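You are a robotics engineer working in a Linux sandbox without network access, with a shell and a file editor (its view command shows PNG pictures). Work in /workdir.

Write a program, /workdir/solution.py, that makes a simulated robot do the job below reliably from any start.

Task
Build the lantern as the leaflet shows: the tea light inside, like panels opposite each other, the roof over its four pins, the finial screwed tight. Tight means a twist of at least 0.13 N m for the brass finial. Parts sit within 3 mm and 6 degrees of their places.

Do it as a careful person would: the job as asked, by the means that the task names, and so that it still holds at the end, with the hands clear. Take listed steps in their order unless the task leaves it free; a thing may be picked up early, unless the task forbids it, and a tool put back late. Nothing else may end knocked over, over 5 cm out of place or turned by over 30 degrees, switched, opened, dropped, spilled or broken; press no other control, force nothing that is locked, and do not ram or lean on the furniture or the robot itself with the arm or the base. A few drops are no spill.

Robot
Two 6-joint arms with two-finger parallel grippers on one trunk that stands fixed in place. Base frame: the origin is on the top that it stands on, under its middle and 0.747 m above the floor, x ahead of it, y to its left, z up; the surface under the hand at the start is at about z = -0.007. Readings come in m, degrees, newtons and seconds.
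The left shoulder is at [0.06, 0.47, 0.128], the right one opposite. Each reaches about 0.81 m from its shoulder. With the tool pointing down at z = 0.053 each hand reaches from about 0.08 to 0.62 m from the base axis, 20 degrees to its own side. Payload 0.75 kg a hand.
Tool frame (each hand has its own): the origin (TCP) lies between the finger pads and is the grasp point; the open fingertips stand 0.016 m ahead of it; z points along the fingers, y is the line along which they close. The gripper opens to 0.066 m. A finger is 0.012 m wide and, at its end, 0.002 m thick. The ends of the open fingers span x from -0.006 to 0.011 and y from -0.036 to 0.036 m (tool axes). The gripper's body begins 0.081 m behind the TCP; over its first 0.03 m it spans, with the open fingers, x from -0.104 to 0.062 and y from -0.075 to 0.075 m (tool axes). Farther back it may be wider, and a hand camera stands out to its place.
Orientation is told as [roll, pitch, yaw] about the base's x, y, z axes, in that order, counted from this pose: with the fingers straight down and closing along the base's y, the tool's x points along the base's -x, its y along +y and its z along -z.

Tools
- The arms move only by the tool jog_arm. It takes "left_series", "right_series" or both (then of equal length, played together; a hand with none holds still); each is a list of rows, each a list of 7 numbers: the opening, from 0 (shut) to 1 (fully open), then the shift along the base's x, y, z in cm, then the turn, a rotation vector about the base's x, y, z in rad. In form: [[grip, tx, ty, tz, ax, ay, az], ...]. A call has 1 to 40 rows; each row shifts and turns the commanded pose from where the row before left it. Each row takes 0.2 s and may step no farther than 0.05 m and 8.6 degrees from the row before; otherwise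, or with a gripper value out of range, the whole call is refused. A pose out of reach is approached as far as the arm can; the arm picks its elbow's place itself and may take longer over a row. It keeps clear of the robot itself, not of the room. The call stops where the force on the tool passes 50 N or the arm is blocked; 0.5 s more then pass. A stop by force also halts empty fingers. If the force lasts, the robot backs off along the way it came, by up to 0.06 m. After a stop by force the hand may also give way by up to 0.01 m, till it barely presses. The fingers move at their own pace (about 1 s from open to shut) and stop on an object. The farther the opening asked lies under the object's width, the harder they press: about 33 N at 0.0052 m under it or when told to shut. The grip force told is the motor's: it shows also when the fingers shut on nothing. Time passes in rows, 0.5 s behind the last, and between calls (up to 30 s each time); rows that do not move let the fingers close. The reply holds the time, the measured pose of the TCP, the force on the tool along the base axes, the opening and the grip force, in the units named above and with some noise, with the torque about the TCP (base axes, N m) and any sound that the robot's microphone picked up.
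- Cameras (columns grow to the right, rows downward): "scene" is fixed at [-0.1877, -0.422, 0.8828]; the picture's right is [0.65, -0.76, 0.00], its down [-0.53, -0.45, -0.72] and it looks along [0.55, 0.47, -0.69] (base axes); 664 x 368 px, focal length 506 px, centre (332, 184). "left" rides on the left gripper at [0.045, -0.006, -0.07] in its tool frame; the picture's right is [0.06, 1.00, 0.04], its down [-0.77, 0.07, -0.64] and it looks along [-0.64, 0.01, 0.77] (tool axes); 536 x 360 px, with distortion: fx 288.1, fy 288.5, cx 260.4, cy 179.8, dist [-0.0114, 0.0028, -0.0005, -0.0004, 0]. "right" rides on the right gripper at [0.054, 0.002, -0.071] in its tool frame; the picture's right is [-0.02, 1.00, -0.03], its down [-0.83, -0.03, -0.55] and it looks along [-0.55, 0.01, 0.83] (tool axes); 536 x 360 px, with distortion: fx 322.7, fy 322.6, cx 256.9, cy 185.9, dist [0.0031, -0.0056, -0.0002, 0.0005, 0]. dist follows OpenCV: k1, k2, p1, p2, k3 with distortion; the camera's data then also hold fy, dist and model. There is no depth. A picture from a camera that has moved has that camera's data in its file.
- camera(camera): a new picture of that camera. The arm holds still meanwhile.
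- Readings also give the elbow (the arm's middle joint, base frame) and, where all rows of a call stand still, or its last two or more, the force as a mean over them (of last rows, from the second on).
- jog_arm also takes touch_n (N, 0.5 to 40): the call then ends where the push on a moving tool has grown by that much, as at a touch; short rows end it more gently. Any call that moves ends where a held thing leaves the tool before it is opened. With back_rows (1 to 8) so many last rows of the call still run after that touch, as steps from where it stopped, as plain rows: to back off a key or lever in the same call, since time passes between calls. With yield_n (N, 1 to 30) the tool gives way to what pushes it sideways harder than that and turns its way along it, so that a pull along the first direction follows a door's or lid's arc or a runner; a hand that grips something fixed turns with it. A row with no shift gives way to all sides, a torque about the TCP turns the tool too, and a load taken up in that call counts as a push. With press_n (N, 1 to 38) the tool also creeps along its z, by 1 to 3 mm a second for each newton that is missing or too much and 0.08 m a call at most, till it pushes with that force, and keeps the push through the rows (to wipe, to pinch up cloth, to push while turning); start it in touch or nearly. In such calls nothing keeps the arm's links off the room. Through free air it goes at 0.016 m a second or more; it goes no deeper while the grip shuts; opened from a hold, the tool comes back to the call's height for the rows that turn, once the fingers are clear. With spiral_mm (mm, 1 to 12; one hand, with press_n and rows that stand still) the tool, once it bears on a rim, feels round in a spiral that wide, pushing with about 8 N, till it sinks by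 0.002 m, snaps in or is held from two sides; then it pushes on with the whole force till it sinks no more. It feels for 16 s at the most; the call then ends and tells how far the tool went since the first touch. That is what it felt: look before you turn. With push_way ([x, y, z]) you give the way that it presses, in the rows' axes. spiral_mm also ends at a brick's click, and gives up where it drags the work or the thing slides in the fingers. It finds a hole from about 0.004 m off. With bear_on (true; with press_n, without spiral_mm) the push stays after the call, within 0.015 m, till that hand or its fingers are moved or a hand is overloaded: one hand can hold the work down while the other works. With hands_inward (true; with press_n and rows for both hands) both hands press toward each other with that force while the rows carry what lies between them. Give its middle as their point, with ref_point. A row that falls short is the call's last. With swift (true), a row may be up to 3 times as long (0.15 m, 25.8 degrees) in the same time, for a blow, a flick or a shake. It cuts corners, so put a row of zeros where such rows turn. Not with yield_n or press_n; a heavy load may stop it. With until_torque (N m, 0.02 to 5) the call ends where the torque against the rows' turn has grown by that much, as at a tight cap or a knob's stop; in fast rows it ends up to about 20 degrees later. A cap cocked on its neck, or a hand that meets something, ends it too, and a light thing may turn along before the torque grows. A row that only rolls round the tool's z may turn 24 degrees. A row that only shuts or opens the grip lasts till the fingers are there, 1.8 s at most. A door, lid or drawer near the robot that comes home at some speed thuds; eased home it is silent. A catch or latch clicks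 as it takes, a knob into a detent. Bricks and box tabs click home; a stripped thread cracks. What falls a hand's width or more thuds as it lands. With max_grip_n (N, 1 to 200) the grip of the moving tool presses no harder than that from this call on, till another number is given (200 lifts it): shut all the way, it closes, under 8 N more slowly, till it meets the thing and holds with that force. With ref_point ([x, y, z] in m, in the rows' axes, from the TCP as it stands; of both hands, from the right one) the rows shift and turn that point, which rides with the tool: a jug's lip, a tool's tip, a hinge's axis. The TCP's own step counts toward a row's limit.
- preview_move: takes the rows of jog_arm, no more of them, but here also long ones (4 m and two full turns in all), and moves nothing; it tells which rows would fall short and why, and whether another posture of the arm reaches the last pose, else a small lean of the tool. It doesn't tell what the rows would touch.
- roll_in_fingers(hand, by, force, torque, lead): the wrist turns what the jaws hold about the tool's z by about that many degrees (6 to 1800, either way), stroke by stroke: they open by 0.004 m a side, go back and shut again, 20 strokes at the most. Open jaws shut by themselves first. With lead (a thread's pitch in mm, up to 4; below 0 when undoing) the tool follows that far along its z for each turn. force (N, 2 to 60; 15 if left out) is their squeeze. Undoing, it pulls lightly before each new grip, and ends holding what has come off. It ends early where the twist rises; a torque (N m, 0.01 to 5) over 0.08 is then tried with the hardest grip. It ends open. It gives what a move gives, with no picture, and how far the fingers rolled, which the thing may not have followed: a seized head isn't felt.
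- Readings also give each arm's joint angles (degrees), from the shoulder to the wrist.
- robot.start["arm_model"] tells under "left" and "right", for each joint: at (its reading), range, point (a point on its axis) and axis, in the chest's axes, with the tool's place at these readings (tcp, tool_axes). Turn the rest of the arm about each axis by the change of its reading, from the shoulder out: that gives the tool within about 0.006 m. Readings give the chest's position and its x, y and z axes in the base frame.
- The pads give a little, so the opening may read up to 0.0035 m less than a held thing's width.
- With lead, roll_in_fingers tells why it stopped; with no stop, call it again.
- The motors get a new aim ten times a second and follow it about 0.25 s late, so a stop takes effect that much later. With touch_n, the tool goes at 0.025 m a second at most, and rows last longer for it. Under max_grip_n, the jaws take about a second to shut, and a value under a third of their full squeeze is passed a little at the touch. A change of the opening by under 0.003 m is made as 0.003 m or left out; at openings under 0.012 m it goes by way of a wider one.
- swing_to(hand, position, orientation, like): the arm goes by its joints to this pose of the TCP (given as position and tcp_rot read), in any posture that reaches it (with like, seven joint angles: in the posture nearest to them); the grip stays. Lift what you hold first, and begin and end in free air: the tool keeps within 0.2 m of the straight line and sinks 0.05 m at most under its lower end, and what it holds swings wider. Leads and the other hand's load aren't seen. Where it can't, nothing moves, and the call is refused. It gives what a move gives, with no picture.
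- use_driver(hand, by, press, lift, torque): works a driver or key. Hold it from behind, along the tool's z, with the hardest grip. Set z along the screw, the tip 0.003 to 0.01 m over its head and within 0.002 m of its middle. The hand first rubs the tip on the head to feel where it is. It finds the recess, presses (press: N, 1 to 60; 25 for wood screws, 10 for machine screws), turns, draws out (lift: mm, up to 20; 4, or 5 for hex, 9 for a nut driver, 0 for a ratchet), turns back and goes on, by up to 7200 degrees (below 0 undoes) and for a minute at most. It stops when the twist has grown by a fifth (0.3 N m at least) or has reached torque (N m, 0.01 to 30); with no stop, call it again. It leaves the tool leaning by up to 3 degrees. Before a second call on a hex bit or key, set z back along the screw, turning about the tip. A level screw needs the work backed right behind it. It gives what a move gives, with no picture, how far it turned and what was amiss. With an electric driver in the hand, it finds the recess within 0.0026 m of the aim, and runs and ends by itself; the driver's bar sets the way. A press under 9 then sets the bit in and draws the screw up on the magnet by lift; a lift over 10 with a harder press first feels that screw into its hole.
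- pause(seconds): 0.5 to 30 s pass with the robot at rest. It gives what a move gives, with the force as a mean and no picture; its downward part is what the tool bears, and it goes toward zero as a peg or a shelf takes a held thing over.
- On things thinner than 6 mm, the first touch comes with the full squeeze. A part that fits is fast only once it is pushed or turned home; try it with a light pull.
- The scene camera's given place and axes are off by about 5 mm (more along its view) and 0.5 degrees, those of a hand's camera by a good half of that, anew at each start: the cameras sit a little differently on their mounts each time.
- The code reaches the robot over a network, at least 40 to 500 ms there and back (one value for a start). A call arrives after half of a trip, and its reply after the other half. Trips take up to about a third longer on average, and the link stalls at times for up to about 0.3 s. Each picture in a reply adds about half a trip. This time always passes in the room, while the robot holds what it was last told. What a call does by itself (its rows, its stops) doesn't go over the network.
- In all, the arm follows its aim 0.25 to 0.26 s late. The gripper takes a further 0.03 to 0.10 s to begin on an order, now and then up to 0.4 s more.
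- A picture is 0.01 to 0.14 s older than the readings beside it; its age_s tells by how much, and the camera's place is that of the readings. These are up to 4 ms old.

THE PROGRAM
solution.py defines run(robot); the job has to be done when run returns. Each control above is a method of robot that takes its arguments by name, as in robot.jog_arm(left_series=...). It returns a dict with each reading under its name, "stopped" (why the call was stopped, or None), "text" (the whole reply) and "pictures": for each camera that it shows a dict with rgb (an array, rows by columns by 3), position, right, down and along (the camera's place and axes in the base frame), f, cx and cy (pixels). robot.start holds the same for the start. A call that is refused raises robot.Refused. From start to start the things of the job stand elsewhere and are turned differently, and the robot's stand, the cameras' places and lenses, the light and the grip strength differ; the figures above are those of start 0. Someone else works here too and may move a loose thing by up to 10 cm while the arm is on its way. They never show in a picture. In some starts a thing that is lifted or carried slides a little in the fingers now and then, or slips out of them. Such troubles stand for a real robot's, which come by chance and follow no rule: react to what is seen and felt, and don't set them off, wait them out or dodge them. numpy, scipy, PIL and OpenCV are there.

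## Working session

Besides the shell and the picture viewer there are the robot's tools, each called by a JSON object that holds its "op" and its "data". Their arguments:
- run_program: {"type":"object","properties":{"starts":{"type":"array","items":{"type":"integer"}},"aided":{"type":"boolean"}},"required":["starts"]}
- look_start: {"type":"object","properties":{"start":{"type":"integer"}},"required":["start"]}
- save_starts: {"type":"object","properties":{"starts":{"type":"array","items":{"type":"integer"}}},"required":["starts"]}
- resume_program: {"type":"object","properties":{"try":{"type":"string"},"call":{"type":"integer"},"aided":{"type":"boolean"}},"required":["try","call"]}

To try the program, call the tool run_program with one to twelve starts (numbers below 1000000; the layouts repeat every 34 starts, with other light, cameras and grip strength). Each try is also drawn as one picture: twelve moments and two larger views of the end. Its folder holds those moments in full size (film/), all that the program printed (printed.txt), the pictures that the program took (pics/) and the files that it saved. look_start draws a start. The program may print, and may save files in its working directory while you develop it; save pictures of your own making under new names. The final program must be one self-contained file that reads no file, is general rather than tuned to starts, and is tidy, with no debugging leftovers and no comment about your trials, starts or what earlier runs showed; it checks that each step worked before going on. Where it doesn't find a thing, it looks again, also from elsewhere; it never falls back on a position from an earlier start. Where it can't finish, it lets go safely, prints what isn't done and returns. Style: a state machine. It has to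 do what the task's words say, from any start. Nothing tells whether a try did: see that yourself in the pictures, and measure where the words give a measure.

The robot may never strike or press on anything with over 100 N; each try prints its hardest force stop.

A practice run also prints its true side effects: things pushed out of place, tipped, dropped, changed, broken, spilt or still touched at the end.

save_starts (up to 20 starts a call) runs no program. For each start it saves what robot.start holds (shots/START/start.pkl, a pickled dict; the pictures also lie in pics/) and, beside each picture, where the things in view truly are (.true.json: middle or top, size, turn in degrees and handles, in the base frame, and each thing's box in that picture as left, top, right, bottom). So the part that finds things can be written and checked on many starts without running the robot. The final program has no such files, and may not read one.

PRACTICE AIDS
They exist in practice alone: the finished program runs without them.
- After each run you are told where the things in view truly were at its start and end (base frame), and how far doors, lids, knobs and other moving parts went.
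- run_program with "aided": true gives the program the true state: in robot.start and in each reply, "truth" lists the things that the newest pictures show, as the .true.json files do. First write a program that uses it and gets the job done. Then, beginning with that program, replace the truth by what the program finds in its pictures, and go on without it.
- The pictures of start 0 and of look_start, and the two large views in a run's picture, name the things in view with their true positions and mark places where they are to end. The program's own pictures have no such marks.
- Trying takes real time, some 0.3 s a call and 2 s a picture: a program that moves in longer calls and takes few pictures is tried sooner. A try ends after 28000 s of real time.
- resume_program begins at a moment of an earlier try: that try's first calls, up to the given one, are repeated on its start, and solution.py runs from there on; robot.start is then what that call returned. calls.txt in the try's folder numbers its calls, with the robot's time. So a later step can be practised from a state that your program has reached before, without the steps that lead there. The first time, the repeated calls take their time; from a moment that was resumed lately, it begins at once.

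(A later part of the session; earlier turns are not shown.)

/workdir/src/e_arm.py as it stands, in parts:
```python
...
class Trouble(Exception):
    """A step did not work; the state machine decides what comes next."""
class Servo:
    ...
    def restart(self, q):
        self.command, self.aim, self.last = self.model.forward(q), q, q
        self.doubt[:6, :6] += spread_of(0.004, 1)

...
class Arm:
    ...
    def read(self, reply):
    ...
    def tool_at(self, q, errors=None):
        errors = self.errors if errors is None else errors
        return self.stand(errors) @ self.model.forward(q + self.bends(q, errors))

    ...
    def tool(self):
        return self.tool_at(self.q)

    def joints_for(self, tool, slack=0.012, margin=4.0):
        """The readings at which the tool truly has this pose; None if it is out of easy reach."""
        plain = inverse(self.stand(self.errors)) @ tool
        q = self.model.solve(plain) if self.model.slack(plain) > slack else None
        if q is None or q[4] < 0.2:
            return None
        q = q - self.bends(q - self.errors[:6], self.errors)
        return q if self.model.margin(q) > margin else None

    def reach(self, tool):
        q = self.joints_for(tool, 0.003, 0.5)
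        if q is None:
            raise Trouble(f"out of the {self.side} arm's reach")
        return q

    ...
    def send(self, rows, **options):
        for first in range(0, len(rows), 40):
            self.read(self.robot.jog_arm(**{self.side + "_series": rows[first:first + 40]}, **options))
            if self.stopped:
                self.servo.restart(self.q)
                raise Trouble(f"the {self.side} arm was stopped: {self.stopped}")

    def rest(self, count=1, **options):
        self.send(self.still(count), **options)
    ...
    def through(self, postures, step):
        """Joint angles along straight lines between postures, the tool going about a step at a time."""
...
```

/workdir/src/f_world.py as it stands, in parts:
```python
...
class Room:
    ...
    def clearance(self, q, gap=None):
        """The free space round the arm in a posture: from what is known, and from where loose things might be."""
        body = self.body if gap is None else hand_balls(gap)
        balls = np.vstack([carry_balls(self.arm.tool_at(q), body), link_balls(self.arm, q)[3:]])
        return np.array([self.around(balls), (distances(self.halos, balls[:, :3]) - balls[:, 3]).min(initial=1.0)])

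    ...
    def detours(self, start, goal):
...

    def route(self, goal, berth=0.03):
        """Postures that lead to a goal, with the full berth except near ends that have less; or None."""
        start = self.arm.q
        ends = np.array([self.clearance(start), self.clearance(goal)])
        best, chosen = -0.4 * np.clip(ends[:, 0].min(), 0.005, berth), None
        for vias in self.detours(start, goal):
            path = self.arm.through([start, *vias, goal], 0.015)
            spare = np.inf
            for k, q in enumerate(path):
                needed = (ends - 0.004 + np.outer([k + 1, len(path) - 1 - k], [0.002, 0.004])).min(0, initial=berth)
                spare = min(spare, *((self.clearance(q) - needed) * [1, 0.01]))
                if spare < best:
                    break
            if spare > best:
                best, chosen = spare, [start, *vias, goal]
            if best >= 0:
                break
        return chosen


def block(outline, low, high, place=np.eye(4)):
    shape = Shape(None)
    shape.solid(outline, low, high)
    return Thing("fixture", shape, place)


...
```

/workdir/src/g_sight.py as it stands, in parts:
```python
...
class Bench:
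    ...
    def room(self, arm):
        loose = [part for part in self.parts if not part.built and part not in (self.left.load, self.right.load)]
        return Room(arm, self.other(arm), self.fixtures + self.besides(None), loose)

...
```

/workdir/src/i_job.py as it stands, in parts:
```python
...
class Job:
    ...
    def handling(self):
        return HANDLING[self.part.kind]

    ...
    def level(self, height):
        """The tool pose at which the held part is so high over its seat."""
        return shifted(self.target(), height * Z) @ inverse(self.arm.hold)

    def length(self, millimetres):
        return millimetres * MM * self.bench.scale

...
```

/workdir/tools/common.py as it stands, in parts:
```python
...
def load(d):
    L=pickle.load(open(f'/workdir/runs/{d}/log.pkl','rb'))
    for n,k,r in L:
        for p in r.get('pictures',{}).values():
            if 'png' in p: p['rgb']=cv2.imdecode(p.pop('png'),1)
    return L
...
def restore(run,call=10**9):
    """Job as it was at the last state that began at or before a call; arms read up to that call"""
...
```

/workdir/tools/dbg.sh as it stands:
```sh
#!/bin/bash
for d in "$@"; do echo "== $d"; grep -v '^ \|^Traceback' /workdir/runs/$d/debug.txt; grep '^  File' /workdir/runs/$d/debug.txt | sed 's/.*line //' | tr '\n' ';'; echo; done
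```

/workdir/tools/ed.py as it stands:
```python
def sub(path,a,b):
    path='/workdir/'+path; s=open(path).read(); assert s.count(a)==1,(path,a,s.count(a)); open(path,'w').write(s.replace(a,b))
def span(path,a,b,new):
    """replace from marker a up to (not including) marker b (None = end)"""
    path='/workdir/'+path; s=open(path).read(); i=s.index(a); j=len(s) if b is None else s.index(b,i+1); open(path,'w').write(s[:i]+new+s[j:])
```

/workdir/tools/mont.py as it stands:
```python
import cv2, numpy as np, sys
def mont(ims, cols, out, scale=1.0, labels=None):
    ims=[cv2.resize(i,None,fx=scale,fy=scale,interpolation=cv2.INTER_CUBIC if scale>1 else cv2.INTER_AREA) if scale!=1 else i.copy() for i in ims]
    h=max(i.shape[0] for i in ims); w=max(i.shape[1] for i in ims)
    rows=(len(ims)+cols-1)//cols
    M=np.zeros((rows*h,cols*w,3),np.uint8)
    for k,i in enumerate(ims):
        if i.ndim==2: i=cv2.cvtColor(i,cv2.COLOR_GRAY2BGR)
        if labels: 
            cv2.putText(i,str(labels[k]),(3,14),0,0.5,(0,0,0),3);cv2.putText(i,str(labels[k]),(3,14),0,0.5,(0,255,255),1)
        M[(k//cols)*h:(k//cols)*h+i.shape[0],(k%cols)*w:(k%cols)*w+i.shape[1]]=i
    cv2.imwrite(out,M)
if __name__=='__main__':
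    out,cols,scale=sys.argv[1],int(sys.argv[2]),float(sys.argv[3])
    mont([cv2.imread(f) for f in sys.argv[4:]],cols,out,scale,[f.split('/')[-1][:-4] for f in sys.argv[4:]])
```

{"op": "resume_program", "data": {"try": "025_start3", "call": 616, "aided": true}}

```text
start 3: the program ran to its end; ended at 1196 s after 82 calls; force stops 0; side effects: lantern finial is still touched; picture: runs/028_start3/film.png
truly, at the start (base frame, m): battery tea light middle [0.265, -0.081, 0.017], turned 128.0 degrees; fir panel middle [0.298, 0.327, 0.047], turned 98.0 degrees; fir panel middle [0.406, 0.338, 0.047], turned 92.0 degrees; star panel middle [0.399, 0.203, 0.047], turned 91.0 degrees; star panel middle [0.286, 0.203, 0.047], turned 92.0 degrees; lantern roof middle [0.383, -0.205, 0.02], turned -12.0 degrees; brass finial middle [0.272, -0.233, 0.012], turned 128.0 degrees; lantern frame middle [0.346, 0.036, 0.06], turned -88.0 degrees; lantern board middle [0.346, 0.036, 0.0], turned -88.0 degrees; lantern leaflet middle [0.613, 0.057, 0.123], turned -90.0 degrees; beeswax candle middle [0.477, -0.435, 0.045], turned -101.0 degrees
truly, at the end (base frame, m): fir panel middle [0.394, 0.041, 0.062], turned 92.0 degrees; fir panel middle [0.302, 0.038, 0.062], turned 92.0 degrees; star panel middle [0.349, -0.007, 0.062], turned -178.0 degrees; star panel middle [0.346, 0.085, 0.062], turned -178.0 degrees; lantern roof middle [0.348, 0.039, 0.132], turned -89.0 degrees; brass finial middle [0.348, 0.039, 0.161], turned -52.0 degrees; lantern frame middle [0.348, 0.039, 0.06], turned -88.0 degrees; lantern board middle [0.348, 0.039, 0.0], turned -88.0 degrees; brass candle cup middle [0.245, -0.469, 0.018], turned -10.0 degrees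; lantern leaflet middle [0.613, 0.057, 0.123], turned -90.0 degrees; brass candle cup middle [0.325, -0.464, 0.015], turned -66.0 degrees; beeswax candle middle [0.409, -0.497, 0.045], turned -95.0 degrees; beeswax candle middle [0.477, -0.435, 0.045], turned -101.0 degrees; brass candle cup middle [0.385, -0.547, 0.015], turned -51.0 degrees; beeswax candle middle [0.479, -0.489, 0.045], turned -105.0 degrees; beeswax candle middle [0.48, -0.618, 0.045], turned -87.0 degrees
```

```bash
cd /workdir && tools/dbg.sh 028_start3 | cut -c1-250; python3 -c "
import pickle
L=[x for x in pickle.load(open('runs/028_start3/log.pkl','rb')) if x[0]!='note']
print({k for x in L for k in x[2]}-set(L[-1][2]))"
```

```text
== 028_start3
state _restore  call 616 t 0
state _screw finial call 616 t 0
grip [0.1 0.2 -0.4] 25.40 0.06 [347.0 40.0 162.0] 84/0 [347.0 40.0 132.0] -87/0
stop the left arm was stopped: stopped in row 26 (left hand): the torque grew by the amount asked; the commanded pose is now the measured one
end -0.11 4.82  [347.0 42.0 162.0] -40/1 [347.0 41.0 132.0] -87/1
r -0.14
r -0.14
r -0.10
grip [0.7 -0.7 2.5] 25.10 -0.01 [348.0 39.0 161.0] -40/0 [348.0 39.0 132.0] -87/0
t [14.0 10.0 9.0] 63.91  [-88.0] [348.0 39.0 161.0] -41/0 [348.0 39.0 132.0] -88/0
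t [11.0 11.0 15.0] 62.22  [-88.0] [348.0 39.0 161.0] -43/0 [348.0 39.0 132.0] -88/0
t [14.0 14.0 15.0] 59.98  [-88.0] [348.0 39.0 161.0] -45/0 [348.0 39.0 132.0] -89/0
t [21.0 19.0 14.0] 58.12  [-88.0] [348.0 39.0 161.0] -47/0 [348.0 39.0 132.0] -89/0
t [16.0 18.0 17.0] 55.93  [-88.0] [348.0 39.0 161.0] -49/0 [348.0 39.0 132.0] -89/0
t [17.0 17.0 18.0] 54.13  [-88.0] [348.0 39.0 161.0] -51/0 [348.0 39.0 132.0] -89/0
t [31.0 30.0 29.0] 52.68  [-88.0] [348.0 39.0 161.0] -52/0 [348.0 39.0 132.0] -89/0
t [37.0 35.0 35.0] 50.63  [-88.0] [348.0 39.0 161.0] -52/0 [348.0 39.0 132.0] -89/0
t [31.0 32.0 32.0] 48.69  [-88.0] [348.0 39.0 161.0] -52/0 [348.0 39.0 132.0] -89/0
t [42.0 38.0 37.0] 46.85  [-88.0] [348.0 39.0 161.0] -52/0 [348.0 39.0 132.0] -89/0
t [44.0 43.0 39.0] 45.09  [-88.0] [348.0 39.0 161.0] -52/0 [348.0 39.0 132.0] -89/0
t [42.0 47.0 47.0] 43.20  [-88.0] [348.0 39.0 161.0] -52/0 [348.0 39.0 132.0] -89/0
t [48.0 53.0 50.0] 41.20  [-88.0] [348.0 39.0 161.0] -52/0 [348.0 39.0 132.0] -89/0
t [60.0 54.0 53.0] 39.49  [-88.0] [348.0 39.0 161.0] -52/0 [348.0 39.0 132.0] -89/0
t [55.0 53.0 51.0] 37.34  [-88.0] [348.0 39.0 161.0] -52/0 [348.0 39.0 132.0] -89/0
t [56.0 57.0 56.0] 35.49  [-88.0] [348.0 39.0 161.0] -52/0 [348.0 39.0 132.0] -89/0
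t [56.0 51.0 52.0] 33.59  [-88.0] [348.0 39.0 161.0] -52/0 [348.0 39.0 132.0] -89/0
t [51.0 47.0 50.0] 31.33  [-88.0] [348.0 39.0 161.0] -52/0 [348.0 39.0 132.0] -89/0
t [47.0 52.0 49.0] 29.23  [-88.0] [348.0 39.0 161.0] -52/0 [348.0 39.0 132.0] -89/0
t [49.0 53.0 51.0] 27.13  [-88.0] [348.0 39.0 161.0] -52/0 [348.0 39.0 132.0] -89/0
t [49.0 51.0 49.0] 25.26  [-88.0] [348.0 39.0 161.0] -52/0 [348.0 39.0 132.0] -89/0
t [40.0 42.0 46.0] 23.22  [-88.0] [348.0 39.0 161.0] -52/0 [348.0 39.0 132.0] -89/0

{'arm_model', 'stopped in row 26 (left hand)'}
```

```bash
cd /workdir; grep -h '^last look\|^gripped\|^check\|^inspect' runs/020_start3/debug.txt runs/020_start0/debug.txt | cut -c1-100; tail -32 runs/020_start0/debug.txt | grep -v '^   ' | cut -c1-150
```

```text
inspect 0.96 328 [-0.0 -0.6 0.9 -1.4 -5.1 -14.7]
last look 0.94 107 [0.1 0.1 0.1 -1.3 0.7 0.1]
gripped 33.50 36.56 [0.8 0.1 -1.2]
check 0.83 217 [0.8 -0.8 0.3 -0.2 -13.3 -64.3]
inspect 0.80 900 [-0.3 0.4 0.1 0.0 0.7 0.5]
last look 0.94 246 [0.0 -0.3 0.2 -8.8 0.3 -0.2]
gripped 3.00 3.73 [-0.6 0.3 -0.5]
check 0.88 335 [-0.3 -0.3 0.0 2.2 -1.6 -1.0]
inspect 0.81 764 [0.3 0.1 -0.3 2.1 0.9 -0.7]
last look 0.67 230 [0.3 0.4 0.1 7.3 4.8 1.1]
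gripped 3.00 3.73 [0.4 -0.2 0.1]
check 0.79 386 [-0.6 -0.1 0.1 0.2 0.5 3.1]
inspect 0.91 807 [0.1 0.3 0.5 1.4 0.2 0.0]
last look 0.96 142 [0.0 -0.0 0.1 -0.7 0.0 -0.6]
gripped 2.70 3.73 [-0.2 0.1 -1.1]
check 0.91 345 [-0.2 0.6 0.0 -1.2 -2.1 5.4]
inspect 0.94 729 [-0.2 -0.0 0.5 0.2 2.9 -0.3]
last look 0.59 257 [0.2 0.4 0.1 11.0 4.1 1.1]
gripped 2.70 3.73 [-0.8 0.2 -1.7]
check 0.95 305 [-0.6 0.3 -0.7 -6.6 4.9 6.3]
inspect 0.94 1290 [-0.2 0.1 0.5 3.0 -0.3 0.3]
last look 0.92 265 [0.0 0.1 -0.2 2.2 -0.5 0.5]
gripped 34.00 34.20 [0.1 0.0 -1.4]
check 0.81 835 [-0.1 -0.9 0.2 -3.2 3.3 4.8]
inspect 0.85 426 [-1.6 -3.4 0.7 -16.2 8.7 -43.5]
last look 0.90 112 [0.1 -0.1 0.0 1.2 1.0 0.3]
gripped 25.10 26.34 [-0.6 -0.1 -0.7]
inspect 0.95 328 [-0.1 -0.4 0.2 -8.2 -2.0 9.8]
last look 0.94 107 [0.0 -0.1 -0.0 10.8 2.7 -0.5]
gripped 34.90 37.38 [0.3 -0.5 -0.2]
check 0.80 223 [-1.0 -0.2 0.4 -0.5 14.4 -35.4]
inspect 0.73 733 [1.3 3.1 -0.1 31.3 -14.4 3.2]
last look 0.80 188 [0.0 0.3 0.1 8.5 1.0 3.2]
gripped 2.90 3.82 [0.1 0.4 -0.8]
check 0.87 379 [-0.8 -0.3 -0.1 -0.4 2.1 2.3]
inspect 0.89 758 [0.3 0.2 -0.2 0.4 2.4 -1.8]
last look 0.66 202 [0.2 0.5 0.0 11.7 -1.7 1.4]
gripped 2.90 3.82 [-0.5 0.3 -1.4]
check 0.91 371 [-0.0 -0.5 -0.0 -2.6 0.8 -0.4]
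inspect 0.88 771 [0.1 0.5 -0.2 0.6 -2.3 0.0]
last look 0.87 109 [0.1 -0.1 0.1 -1.0 -0.9 0.7]
gripped 2.70 3.82 [-0.4 -0.4 0.1]
check 0.75 314 [-0.1 0.1 -0.1 4.5 0.4 -2.2]
inspect 0.88 875 [0.1 0.6 -0.6 2.3 1.5 -0.6]
last look 0.71 217 [-0.0 -0.0 0.1 1.3 -0.1 1.8]
gripped 2.70 3.82 [0.8 0.5 0.5]
check 0.87 314 [0.4 0.0 0.2 0.8 0.4 -0.8]
inspect 0.91 1524 [0.2 -0.1 0.4 3.0 -1.3 -1.1]
last look 0.93 290 [-0.0 -0.0 -0.3 -1.4 0.6 1.6]
gripped 34.70 34.97 [-0.5 -0.3 -0.6]
check 0.84 963 [0.2 -0.1 0.1 3.6 1.8 -1.3]
inspect 0.88 421 [-1.4 -3.0 -0.2 -2.4 21.2 -89.3]
last look 0.77 108 [-0.0 -0.3 0.2 -4.5 -6.1 0.2]
gripped 25.60 26.93 [-0.2 -0.4 -0.6]
inspect 0.72 408 [-0.9 0.0 0.9 -6.7 5.9 -143.9]
last look 0.91 101 [-0.0 -0.1 0.1 -3.4 -3.9 0.1]
gripped 25.60 26.93 [0.0 0.2 -0.4]
anchor 0.83 [138, 431] [0.1 -0.2 -0.0 0.1 0.4 -1.9]
check 0.84 963 [0.2 -0.1 0.1 3.6 1.8 -1.3]
state choose roof call 390 t 671
state inspect finial call 390 t 671
inspect 0.88 421 [-1.4 -3.0 -0.2 -2.4 21.2 -89.3]
state pick finial call 397 t 684
last look 0.77 108 [-0.0 -0.3 0.2 -4.5 -6.1 0.2]
at grasp [-0.3 -0.4 -0.6]
gripped 25.60 26.93 [-0.2 -0.4 -0.6]
state put_down finial call 409 t 717
state inspect finial call 415 t 738
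inspect 0.72 408 [-0.9 0.0 0.9 -6.7 5.9 -143.9]
state pick finial call 422 t 751
last look 0.91 101 [-0.0 -0.1 0.1 -3.4 -3.9 0.1]
at grasp [-0.1 0.0 -0.2]
gripped 25.60 26.93 [0.0 0.2 -0.4]
state carry finial call 430 t 767
Traceback (most recent call last):
  File "solution.py", line 1864, in run
  File "solution.py", line 1822, in run
  File "solution.py", line 1616, in run
  File "solution.py", line 1721, in carry
  File "solution.py", line 1302, in travel
<run_path>.Trouble: no free way for the right arm
```

```bash
cd /workdir && sed -n 300,427p src/b_vision.py; cat src/f2_search.py; grep -n '^def ' tools/common.py
```

```text
class View:
    """A shape in one picture: its pose in the camera's axes and the edges matched there."""

    def __init__(self, picture, shape, place, others):
        self.picture, self.shape = picture, shape
        self.seen = inverse(picture.place) @ place
        self.others = [(thing.shape, inverse(picture.place) @ thing.place) for thing in others]
        self.information = np.zeros((6, 6))
        self.count, self.hits = 0, 0

    def slide(self, reach, spins=(0,)):
        """Shift the outline in the picture to where it covers the most of its stuff."""
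        picture = self.picture
        stuff = (picture.likeness(self.shape.stuff) - 0.5) * picture.free.astype(np.float32)
        stuff = cv2.resize(stuff, None, fx=0.5, fy=0.5, interpolation=cv2.INTER_AREA)
        pad = int(reach / 2) + 1
        stuff = cv2.copyMakeBorder(stuff, pad, pad, pad, pad, cv2.BORDER_CONSTANT, value=0)
        best, start = -np.inf, self.seen
        for spin in spins:
            seen = start @ pose(axes=about(Z, spin))
            mask = cv2.resize(self.shape.mask(picture, seen), None, fx=0.5, fy=0.5, interpolation=cv2.INTER_AREA)
            if mask.sum() < 4:
                continue
            scores = cv2.matchTemplate(stuff, mask - 0.85 * cv2.GaussianBlur(mask, (0, 0), 3.5), cv2.TM_CCORR)
            _, score, _, spot = cv2.minMaxLoc(scores)
            if score > best:
                middle = 2 * np.argwhere(mask > 0).mean(0)[::-1]
                old, new = picture.rays([middle, middle + 2 * (np.array(spot) - pad)])
                best, self.seen = score, pose(axes=turn(np.cross(old, new))) @ seen

    def choose(self):
        self.points, self.ways = self.shape.visible(self.picture, self.seen, self.others)
        self.count, self.hits = len(self.points), 0

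    def match(self, reach, by_colour):
        """Find each edge point's partner: the border of the shape's stuff, or else any edge."""
        picture = self.picture
        uv, self.normals = across(picture, carry(self.seen, self.points), self.ways @ self.seen[:3, :3].T)
        if by_colour:
            sides = uv + self.normals * np.array([-2.0, 2.0])[:, None, None]
            behind, ahead = lookup(self.shape.mask(picture, self.seen), sides)
            self.normals[behind < ahead] *= -1
            offset, strength = find_edges(picture.likeness(self.shape.stuff), uv, self.normals, reach, True)
            self.trust = ramp(strength, 0.08, 0.3) * (np.abs(behind - ahead) > 0.8)
        else:
            offset, strength = find_edges(picture.rgb, uv, self.normals, reach)
            self.trust = ramp(strength, 3.0, 14.0)
        self.target = (uv * self.normals).sum(1) + offset

    def weigh(self, tolerance):
        """How well the matches fix the pose, and which way they pull it."""
        self.miss = self.target - (self.picture.project(carry(self.seen, self.points)) * self.normals).sum(1)
        noise = 1.5 * tolerance * max(1.0, self.count / 150) ** 0.5
        weight = self.trust / (1 + (self.miss / tolerance) ** 2) / noise ** 2
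        jacobian = edge_jacobian(self.picture, self.seen, self.points, self.normals)
        self.information = jacobian.T @ (jacobian * weight[:, None])
        self.hits = int(np.sum((np.abs(self.miss) < 0.8) & (self.trust > 0.2)))
        return self.information, jacobian.T @ (weight * self.miss)


class Fit:
    """A shape's place, drawn onto its edges in several pictures whose own places are a little in doubt."""

    def __init__(self, shape, guess, spread, pictures, others=()):
        self.guess = self.place = guess
        self.spread, self.prior = spread, np.linalg.inv(spread)
        self.views = [View(picture, shape, guess, others) for picture in pictures]

    @property
    def count(self):
        return sum(view.count for view in self.views)

    @property
    def support(self):
        return sum(view.hits for view in self.views) / max(1, self.count)

    def slide(self, reach, spins=(0,)):
        for view in self.views:
            view.slide(reach, spins)
        return self

    def hug(self, reaches=(10, 7, 5, 3)):
        for reach in reaches:
            self.draw_on([reach], True)
        return self

    def sharpen(self, reaches=(3, 2, 1.5)):
        self.draw_on(reaches, False)
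        return self

    def draw_on(self, reaches, by_colour):
        for view in self.views:
            view.choose()
        views = [view for view in self.views if view.count]
        for reach in reaches:
            for view in views:
                view.match(reach, by_colour)
            for _ in range(4):
                self.adjust(views, 0.32 * reach)

    def adjust(self, views, tolerance):
        matrix, pull, slips = self.prior, self.prior @ twist_of(inverse(self.place) @ self.guess), {}
        for view in views:
            information, drag = view.weigh(tolerance)
            drag = drag + information @ twist_of(inverse(self.place) @ view.picture.place @ view.seen)
            doubt = spread_in(view.seen, view.picture.doubt)
            gain = np.linalg.inv(np.eye(6) + information @ doubt)
            matrix, pull = matrix + gain @ information, pull + gain @ drag
            slips[view] = doubt @ gain, information, drag
        self.spread = np.linalg.inv(matrix)
        step = self.spread @ pull
        self.place = self.place @ twist(step)
        for view in self.views:
            view.seen = inverse(view.picture.place) @ self.place
            if view in slips:
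                give, information, drag = slips[view]
                view.seen = view.seen @ twist(give @ (drag - information @ step))


def best_fit(shape, guess, spread, pictures, others):
    """The better of a fit to the nearest edges and one that first seeks the border of the shape's stuff."""
    near, wide = (Fit(shape, guess, spread, pictures, others) for _ in range(2))
    return max(near.sharpen((4, 3, 2, 1.5)), wide.hug().sharpen(), key=lambda fit: fit.support)


FIXED = spread_of(1e-5, 0.001)
# ------------------------------------------------------------------ search

CELL = 0.002


def grid(half_x, half_y):
    xs, ys = (np.arange(-round(half / CELL), round(half / CELL) + 1) * CELL for half in (half_x, half_y))
    return np.stack(np.meshgrid(xs, ys, [0.0], indexing="ij"), -1)[:, :, 0]


def evidence(pictures, covers, stuff, points):
    """From 0 to 1, how much each point of a grid looks like the stuff in all pictures that show it."""
    total, count = 0.0, 0
    for picture, cover in zip(pictures, covers):
        seen = carry(inverse(picture.place), points).astype(np.float32)
        uv = picture.project(seen)
        shown = picture.shows(uv) & (seen[..., 2] < lookup(cover, uv))
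        likeness = np.maximum(picture.likeness(stuff), 0.3 * picture.likeness("dark"))
        total += shown * np.log(0.08 + 0.92 * lookup(likeness, uv))
        count += shown
    return (np.exp(total / np.maximum(count, 1)) * (count >= 2)).astype(np.float32)


def section(shape, place, height):
    """A filter that answers to the shape's cross-section at a height, and not to what lies round it."""
    half = np.abs(carry(place, np.vstack(shape.corners))[:, :2]).max() + 0.012
    points = grid(half, half)
    away = distances(carry_planes(place, shape.planes), points.reshape(-1, 3) + height * Z).min(0)
    inside, round_it = away < 0.0005, (away > 0.002) & (away < 0.009)
    return (inside / inside.sum() - 0.8 * round_it / round_it.sum()).reshape(points.shape[:2]).astype(np.float32)


def likely_places(shape, stance, pictures, covers, ground, count):
    """The best few poses of a part that rests in this stance somewhere on a grid of ground points."""
    rest, layers, spins = stance
    places = [pose(axes=about(Z, spin)) @ rest for spin in spins]
    scores = 0.0
    for stuff, height in layers:
        layer = evidence(pictures, covers, stuff, ground + height * Z) / len(layers)
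        scores += np.array([cv2.filter2D(layer, -1, section(shape, place, height), borderType=cv2.BORDER_CONSTANT)
                            for place in places])
    peaks = np.argwhere((scores == maximum_filter(scores, (9, 13, 13), mode="wrap")) & (scores > 0.12))
    peaks = sorted(map(tuple, peaks), key=lambda peak: -scores[peak])[:count]
    return [shifted(places[k], ground[i, j]) for k, i, j in peaks]
6:def load(d):
12:def truth(L):
17:def draw(P,items,k=2,crop=None):
26:def refine_shape(fn,R,fixed=(),iters=4,par=None,reaches=(3,2,1.5)):
47:def aims(L,side):
58:def plot(series,out,h=150,w=1800):
70:def replay(L):
84:def sections(d):
89:def crop(im,P,point,r,k):
92:def recalibrate(B,Ps):
102:def debug(*a,**k): pass
103:def opened(run):
113:def restore(run,call=10**9):
```

```bash
cd /workdir && sed -n 1,25p tools/common.py; sed -n 102,140p tools/common.py; cat > /tmp/t.py <<'EOF'
exec(open('/workdir/tools/common.py').read())
J,B,P=restore('020_start0',430)
a=J.arm; goal=a.reach(J.level(J.length(J.handling.entry)+0.009))
print(np.degrees(a.q),np.degrees(goal)); R=B.room(a); print(R.clearance(a.q)*1000,R.clearance(goal)*1000, a.tool[:3,3]*1000,a.tool_at(goal)[:3,3]*1000,a.tool_at(goal)[:3,2])
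for k,v in enumerate(R.detours(a.q,goal)):
    path=a.through([a.q,*v,goal],0.015)
    if k<9: print(k,[int(R.clearance(q)[0]*1000) for q in path])
EOF
python3 /tmp/t.py
```

```text
import sys,pickle,glob,json,time
sys.path.insert(0,'/workdir/tools')
from mont import mont
for _f in sorted(glob.glob('/workdir/src/*.py')): exec(compile(open(_f).read(),_f,'exec'))
np.set_printoptions(precision=2,suppress=True,linewidth=170)
def load(d):
    L=pickle.load(open(f'/workdir/runs/{d}/log.pkl','rb'))
    for n,k,r in L:
        for p in r.get('pictures',{}).values():
            if 'png' in p: p['rgb']=cv2.imdecode(p.pop('png'),1)
    return L
def truth(L):
    T={}
    for n,k,r in L:
        for t in r.get('truth',[]): T.setdefault(t['name'],t)
    return T
def draw(P,items,k=2,crop=None):
    im=cv2.resize(P.rgb[...,::-1].astype(np.uint8),None,fx=k,fy=k,interpolation=cv2.INTER_CUBIC)
    m=cv2.resize(P.free,None,fx=k,fy=k,interpolation=0); im[cv2.morphologyEx(m,cv2.MORPH_GRADIENT,np.ones((2,2)))>0]=(255,128,0)
    for shape,place,col in items:
        pts,_=shape.visible(P,place)
        for u in (P.project(carry(place,pts))+.5)*k-.5: cv2.circle(im,tuple((u*16).round().astype(int).tolist()),8,col,-1,cv2.LINE_AA,4)
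    return im
import inspect
from scipy.spatial import cKDTree
def debug(*a,**k): pass
def opened(run):
    """log, Bench ready for use, pictures with .call numbers"""
    L=load(run); B,Ps=replay(L); num={}; c=0
    for i,x in enumerate(L):
        c=x[1]['call'] if x[1].get('tag')=='resumed' else c+(x[0] not in('note','start')); num[i]=c
    B.frame=Thing("frame",FRAME.moved(np.eye(4),B.scale),B.board); B.parts=[B.frame]
    B.shapes={k:s.moved(np.eye(4),B.scale) for k,s in SHAPES.items()}
    for P in Ps:
        P.call=num[P.index]; o=B.other(P.arm); j=B.arms.index(o); o.gap=P.gaps[j]; P.hide(arm_balls(o,P.qs[j]))
    return L,B,Ps
def restore(run,call=10**9):
    """Job as it was at the last state that began at or before a call; arms read up to that call"""
    L,B,Ps=opened(run); c=0; J=Job.__new__(Job); J.bench=B; J.setbacks=Counter()
    for n,k,r in L:
        c=k['call'] if k.get('tag')=='resumed' else c+(n not in('note','start'))
        if c>call: break
        if 'snap' in k: S=k['snap']
        if 'left_position' in r: now=r
    B.furnish(); B.frame.place=S['parts'][0][1]
    for k,p,b in S['parts'][1:]:
        B.parts.append(Thing(k,B.shapes[k],p)); B.parts[-1].built=b
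    B.fixtures=trunk()+furniture(B.board,B.scale)
    J.part=None if S['part'] is None else B.parts[S['part']]; J.seat=S['seat']
    J.plan=S['plan'] and Plan(*S['plan'])._replace(arm=getattr(B,S['plan'][1]))
    for a,d in zip(B.arms,S['arms']):
        a.__dict__.update(d); a.load=J.part if d['load'] else None; a.read(now)
    return J,B,Ps
[ 62.9   35.3   80.99 -35.87  86.31 -55.8 ] [ 69.34  28.03  71.17 -44.76  49.8   60.42]
[  10.87 1000.  ] [  14.99 1000.  ] [ 356.79 -136.02   52.57] [368.1   56.38 189.05] [ 0.68  0.34 -0.64]
0 [6, 2, -1, -5, -8, -12, -16, -18, -15, -17, -15, -10, -11, -7, -2, 2, 4, 8, 8, 8, 14, 10, 6, 1, -2, -4, -4, -3, -6, -5, -6, -5, -5, -4, -3, -3, -1, -2, 0, 0, -2, -3, -2, 0, 0, 1, 5, 10, 14]
1 [6, 2, -2, -6, -10, -14, -10, -12, -8, -3, -1, 4, 8, 12, 14, 14, 22, 23, 23, 19, 20, 19, 22, 22, 21, 18, 17, 15, 14, 14, 13, 15, 16, 16, 15, 15, 15, 12, 10, 8, 7, 6, 8, 7, 5, 5, 7, 10, 12, 14]
2 [8, 8, 8, 8, 6, 3, 0, 3, 6, 7, 11, 12, 16, 20, 21, 21, 20, 23, 28, 28, 29, 28, 23, 26, 23, 24, 22, 20, 20, 18, 17, 19, 19, 22, 24, 23, 24, 23, 23, 22, 21, 23, 23, 24, 28, 32, 36, 41, 45, 50, 55, 60, 65, 52, 40, 27, 14]
3 [5, 0, -4, -8, -9, -8, -5, 0, 6, 12, 18, 21, 22, 30, 31, 35, 36, 39, 41, 41, 43, 47, 52, 58, 60, 59, 55, 52, 50, 46, 44, 42, 39, 36, 34, 31, 30, 29, 26, 24, 22, 19, 17, 16, 16, 15, 15, 15, 15, 14]
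4 [7, 7, 6, 6, 9, 23, 31, 45, 47, 47, 45, 42, 41, 45, 48, 49, 53, 52, 57, 59, 60, 59, 58, 59, 57, 55, 55, 56, 56, 59, 59, 58, 59, 58, 56, 55, 55, 54, 54, 55, 56, 59, 63, 67, 71, 75, 79, 83, 87, 92, 96, 101, 105, 110, 115, 120, 125, 111, 98, 85, 71, 57, 43, 29, 14]
5 [8, 8, 8, 5, 2, 4, 8, 17, 22, 26, 29, 29, 38, 42, 48, 51, 53, 57, 57, 60, 65, 71, 74, 76, 78, 80, 82, 85, 82, 80, 78, 76, 75, 72, 71, 69, 68, 67, 66, 65, 64, 63, 62, 61, 60, 60, 59, 58, 57, 56, 56, 55, 55, 41, 28, 14]
6 [8, 8, 8, 2, 7, 12, 17, 24, 32, 40, 47, 54, 62, 70, 78, 85, 93, 91, 84, 78, 75, 71, 72, 76, 80, 83, 87, 91, 94, 98, 101, 104, 107, 110, 113, 116, 118, 121, 123, 125, 128, 130, 132, 134, 135, 137, 138, 140, 141, 142, 144, 145, 147, 148, 149, 150, 151, 152, 153, 153, 154, 154, 155, 155, 155, 154, 149, 147, 150, 154, 154, 153, 153, 152, 153, 155, 149, 141, 132, 125, 120, 117, 114, 104, 93, 87, 85, 76, 69, 67, 64, 61, 58, 55, 41, 28, 14]
7 [7, 7, 7, 7, 12, 26, 35, 40, 44, 44, 42, 42, 49, 51, 57, 58, 64, 66, 69, 71, 69, 73, 75, 78, 81, 82, 83, 83, 83, 83, 83, 85, 84, 84, 83, 82, 83, 84, 85, 86, 87, 89, 90, 91, 93, 94, 96, 97, 99, 101, 102, 104, 106, 108, 110, 112, 115, 101, 87, 73, 58, 44, 29, 14]
8 [7, 7, 7, 7, 12, 26, 35, 42, 49, 56, 63, 70, 77, 84, 90, 97, 103, 110, 107, 102, 96, 91, 92, 95, 98, 101, 104, 107, 109, 112, 114, 116, 119, 121, 123, 125, 126, 128, 130, 131, 133, 134, 135, 136, 138, 138, 139, 140, 141, 141, 142, 142, 142, 146, 149, 152, 154, 157, 160, 162, 165, 167, 169, 171, 173, 174, 169, 165, 161, 158, 157, 161, 168, 171, 178, 178, 173, 166, 163, 163, 159, 150, 141, 138, 134, 127, 126, 125, 124, 123, 121, 120, 118, 116, 115, 101, 87, 73, 58, 44, 29, 14]
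```

```bash
cd /workdir && python3 - <<'EOF'
import sys; sys.path.insert(0,'tools')
from ed import *
span('src/f_world.py','    def route(self, goal','\n\ndef block','''    def route(self, goal, berth=0.03):
        """Postures that lead to a goal, with the full berth except near ends that have less; or None."""
        start = self.arm.q
        ends = np.array([self.clearance(start), self.clearance(goal)]) - 0.004
        best, chosen = -np.inf, None
        for vias in self.detours(start, goal):
            path = self.arm.through([start, *vias, goal], 0.015)
            spare = np.inf
            for k, q in enumerate(path):
                free, growth = self.clearance(q), np.outer([k + 1, len(path) - 1 - k], [0.002, 0.004])
                least = (ends + 0.15 * growth - 0.002)[:, 0].min(initial=berth / 2)
                wanted = (ends + growth).min(0, initial=berth)
                spare = min(spare, *((free - wanted) * [1, 0.01])) if free[0] > least else -np.inf
                if spare <= best:
                    break
            if spare > best:
                best, chosen = spare, [start, *vias, goal]
            if best >= 0:
                break
        return chosen
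''')
sub('src/e_arm.py','''                self.servo.restart(self.q)
                raise Trouble(''','''                self.servo.restart(self.q)
                if "until_torque" in options and "torque" in self.stopped:
                    return
                raise Trouble(''')
sub('src/e_arm.py','''    def joints_for(self''','''    @property
    def twist(self):
        """The torque with which the wrist turns something clockwise about the upright."""
        along = self.tool[:3, 2]
        return self.torque @ along / along[2]

    def joints_for(self''')
EOF
sed -n 1,18p src/a_base.py; sed -n 13,100p src/b_vision.py
```

```text
import copy
import itertools
from collections import Counter, namedtuple

import cv2
import numpy as np
from scipy.linalg import block_diag
from scipy.ndimage import maximum_filter
from scipy.spatial.distance import cdist
from scipy.spatial.transform import Rotation

MM = 0.001
X, Y, Z = np.eye(3)
DOWN = np.diag([-1.0, 1.0, -1.0])


# ---------------------------------------------------------------- geometry

class Picture:
    """One camera picture with its lens and its place as the robot tells it."""

    def __init__(self, data):
        self.rgb = np.asarray(data["rgb"], np.float32)
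        self.height, self.width = self.rgb.shape[:2]
        self.focal = np.array([data["f"], data.get("fy", data["f"])], float)
        self.centre = np.array([data["cx"], data["cy"]], float) - 0.5
        self.dist = np.array(data.get("dist", np.zeros(5)), float)
        axes = Rotation.from_matrix(np.array([data["right"], data["down"], data["along"]]).T)
        self.told = pose(data["position"], axes.as_matrix())
        self.place, self.doubt = self.told, spread_of(0.0005, 0.12)
        self.free = np.ones((self.height, self.width), np.uint8)
        self.maps = {}

    def project(self, points):
        x, y = (points[..., :2] / np.maximum(points[..., 2:], 0.004)).clip(-3, 3).T
        k1, k2, p1, p2, k3 = self.dist
        r = np.minimum(x * x + y * y, 2.0)
        gain = 1 + r * (k1 + r * (k2 + r * k3))
        bent = np.array([x * gain + 2 * p1 * x * y + p2 * (r + 2 * x * x),
                         y * gain + 2 * p2 * x * y + p1 * (r + 2 * y * y)]).T
        return bent * self.focal + self.centre

    def rays(self, uv):
        uv = np.asarray(uv, float)
        ray = np.concatenate([(uv - self.centre) / self.focal, np.ones(uv.shape[:-1] + (1,))], -1)
        for _ in range(4):
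            ray[..., :2] += (uv - self.project(ray)) / self.focal
        return unit(ray)

    def holds(self, uv):
        return ((uv >= 3) & (uv <= [self.width - 4, self.height - 4])).all(-1)

    def shows(self, uv):
        inside = self.holds(uv)
        column, row = np.where(inside[..., None], uv, 0).round().astype(int).T
        return inside & (self.free[row, column].T > 0)

    def paint(self, canvas, points, value):
        """Fill the hull of some points, given in the camera's axes."""
        if (points[:, 2] > 0.004).any():
            hull = cv2.convexHull((self.project(points) * 16).astype(np.int32))
            cv2.fillConvexPoly(canvas, hull, value, shift=4)

    def hide(self, balls):
        """Mark what lies behind some balls, given in the base frame, as not to be seen."""
        seen = carry(inverse(self.place), balls[:, :3])
        away = np.linalg.norm(seen, axis=1)
        ahead = seen[:, 2] > 0.55 * away
        sizes = self.focal[0] * (balls[:, 3] * away)[ahead] / seen[ahead, 2] ** 2
        for centre, size in zip(self.project(seen[ahead]).round().astype(int).tolist(), sizes):
            cv2.circle(self.free, centre, int(size + 3.5), 0, -1)

    def cover(self, things):
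        """For each pixel, about how far the nearest of some known things is."""
        depth = np.full((self.height, self.width), 9.0, np.float32)
        solids = [carry(inverse(self.place) @ t.place, corners) for t in things for corners in t.shape.corners]
        for corners in sorted(solids, key=lambda corners: -corners[:, 2].mean()):
            self.paint(depth, corners, corners[:, 2].mean())
        return depth

    def likeness(self, stuff):
        """For each pixel, from 0 to 1, how much it looks like that stuff."""
        if not self.maps:
            self.maps = colour_maps(self.rgb)
        return self.maps[stuff]


def colour_maps(rgb):
    soft = cv2.GaussianBlur(rgb, (0, 0), 0.8)
    coarse = soft[::4, ::4].reshape(-1, 3)
    level = coarse.min(1)
    pale = coarse[(level >= np.percentile(level, 75)) & (coarse.max(1) < 252)]
    white = np.median(pale, 0) if len(pale) else np.full(3, 250.0)
    r, g, b = np.moveaxis(np.log(soft / white + 0.04), 2, 0)
    maps = {
        "wood": ramp(r - b, 0.02, 0.22) * ramp(g - b, -0.02, 0.08) * ramp(r - g, 0.75, 0.55),
        "star": ramp(r - g, 0.3, 0.7) * ramp(r - 2 * g + b, 0.1, 0.4),
        "fir": ramp(g - r, 0.2, 0.45) * ramp(g - b, 0.05, 0.2),
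        "brass": ramp(g - b, 0.45, 0.85) * ramp(r - g, -0.05, 0.08),
        "white": ramp(g, -0.5, -0.15) * ramp(np.abs(r - b), 0.3, 0.15),
        "dark": ramp(np.maximum(r, np.maximum(g, b)), -0.8, -1.4),
    }
    return {**maps, "roof": np.maximum(maps["wood"], maps["star"]), "light": np.maximum(maps["wood"], maps["white"])}


# ------------------------------------------------------------------ shapes
```

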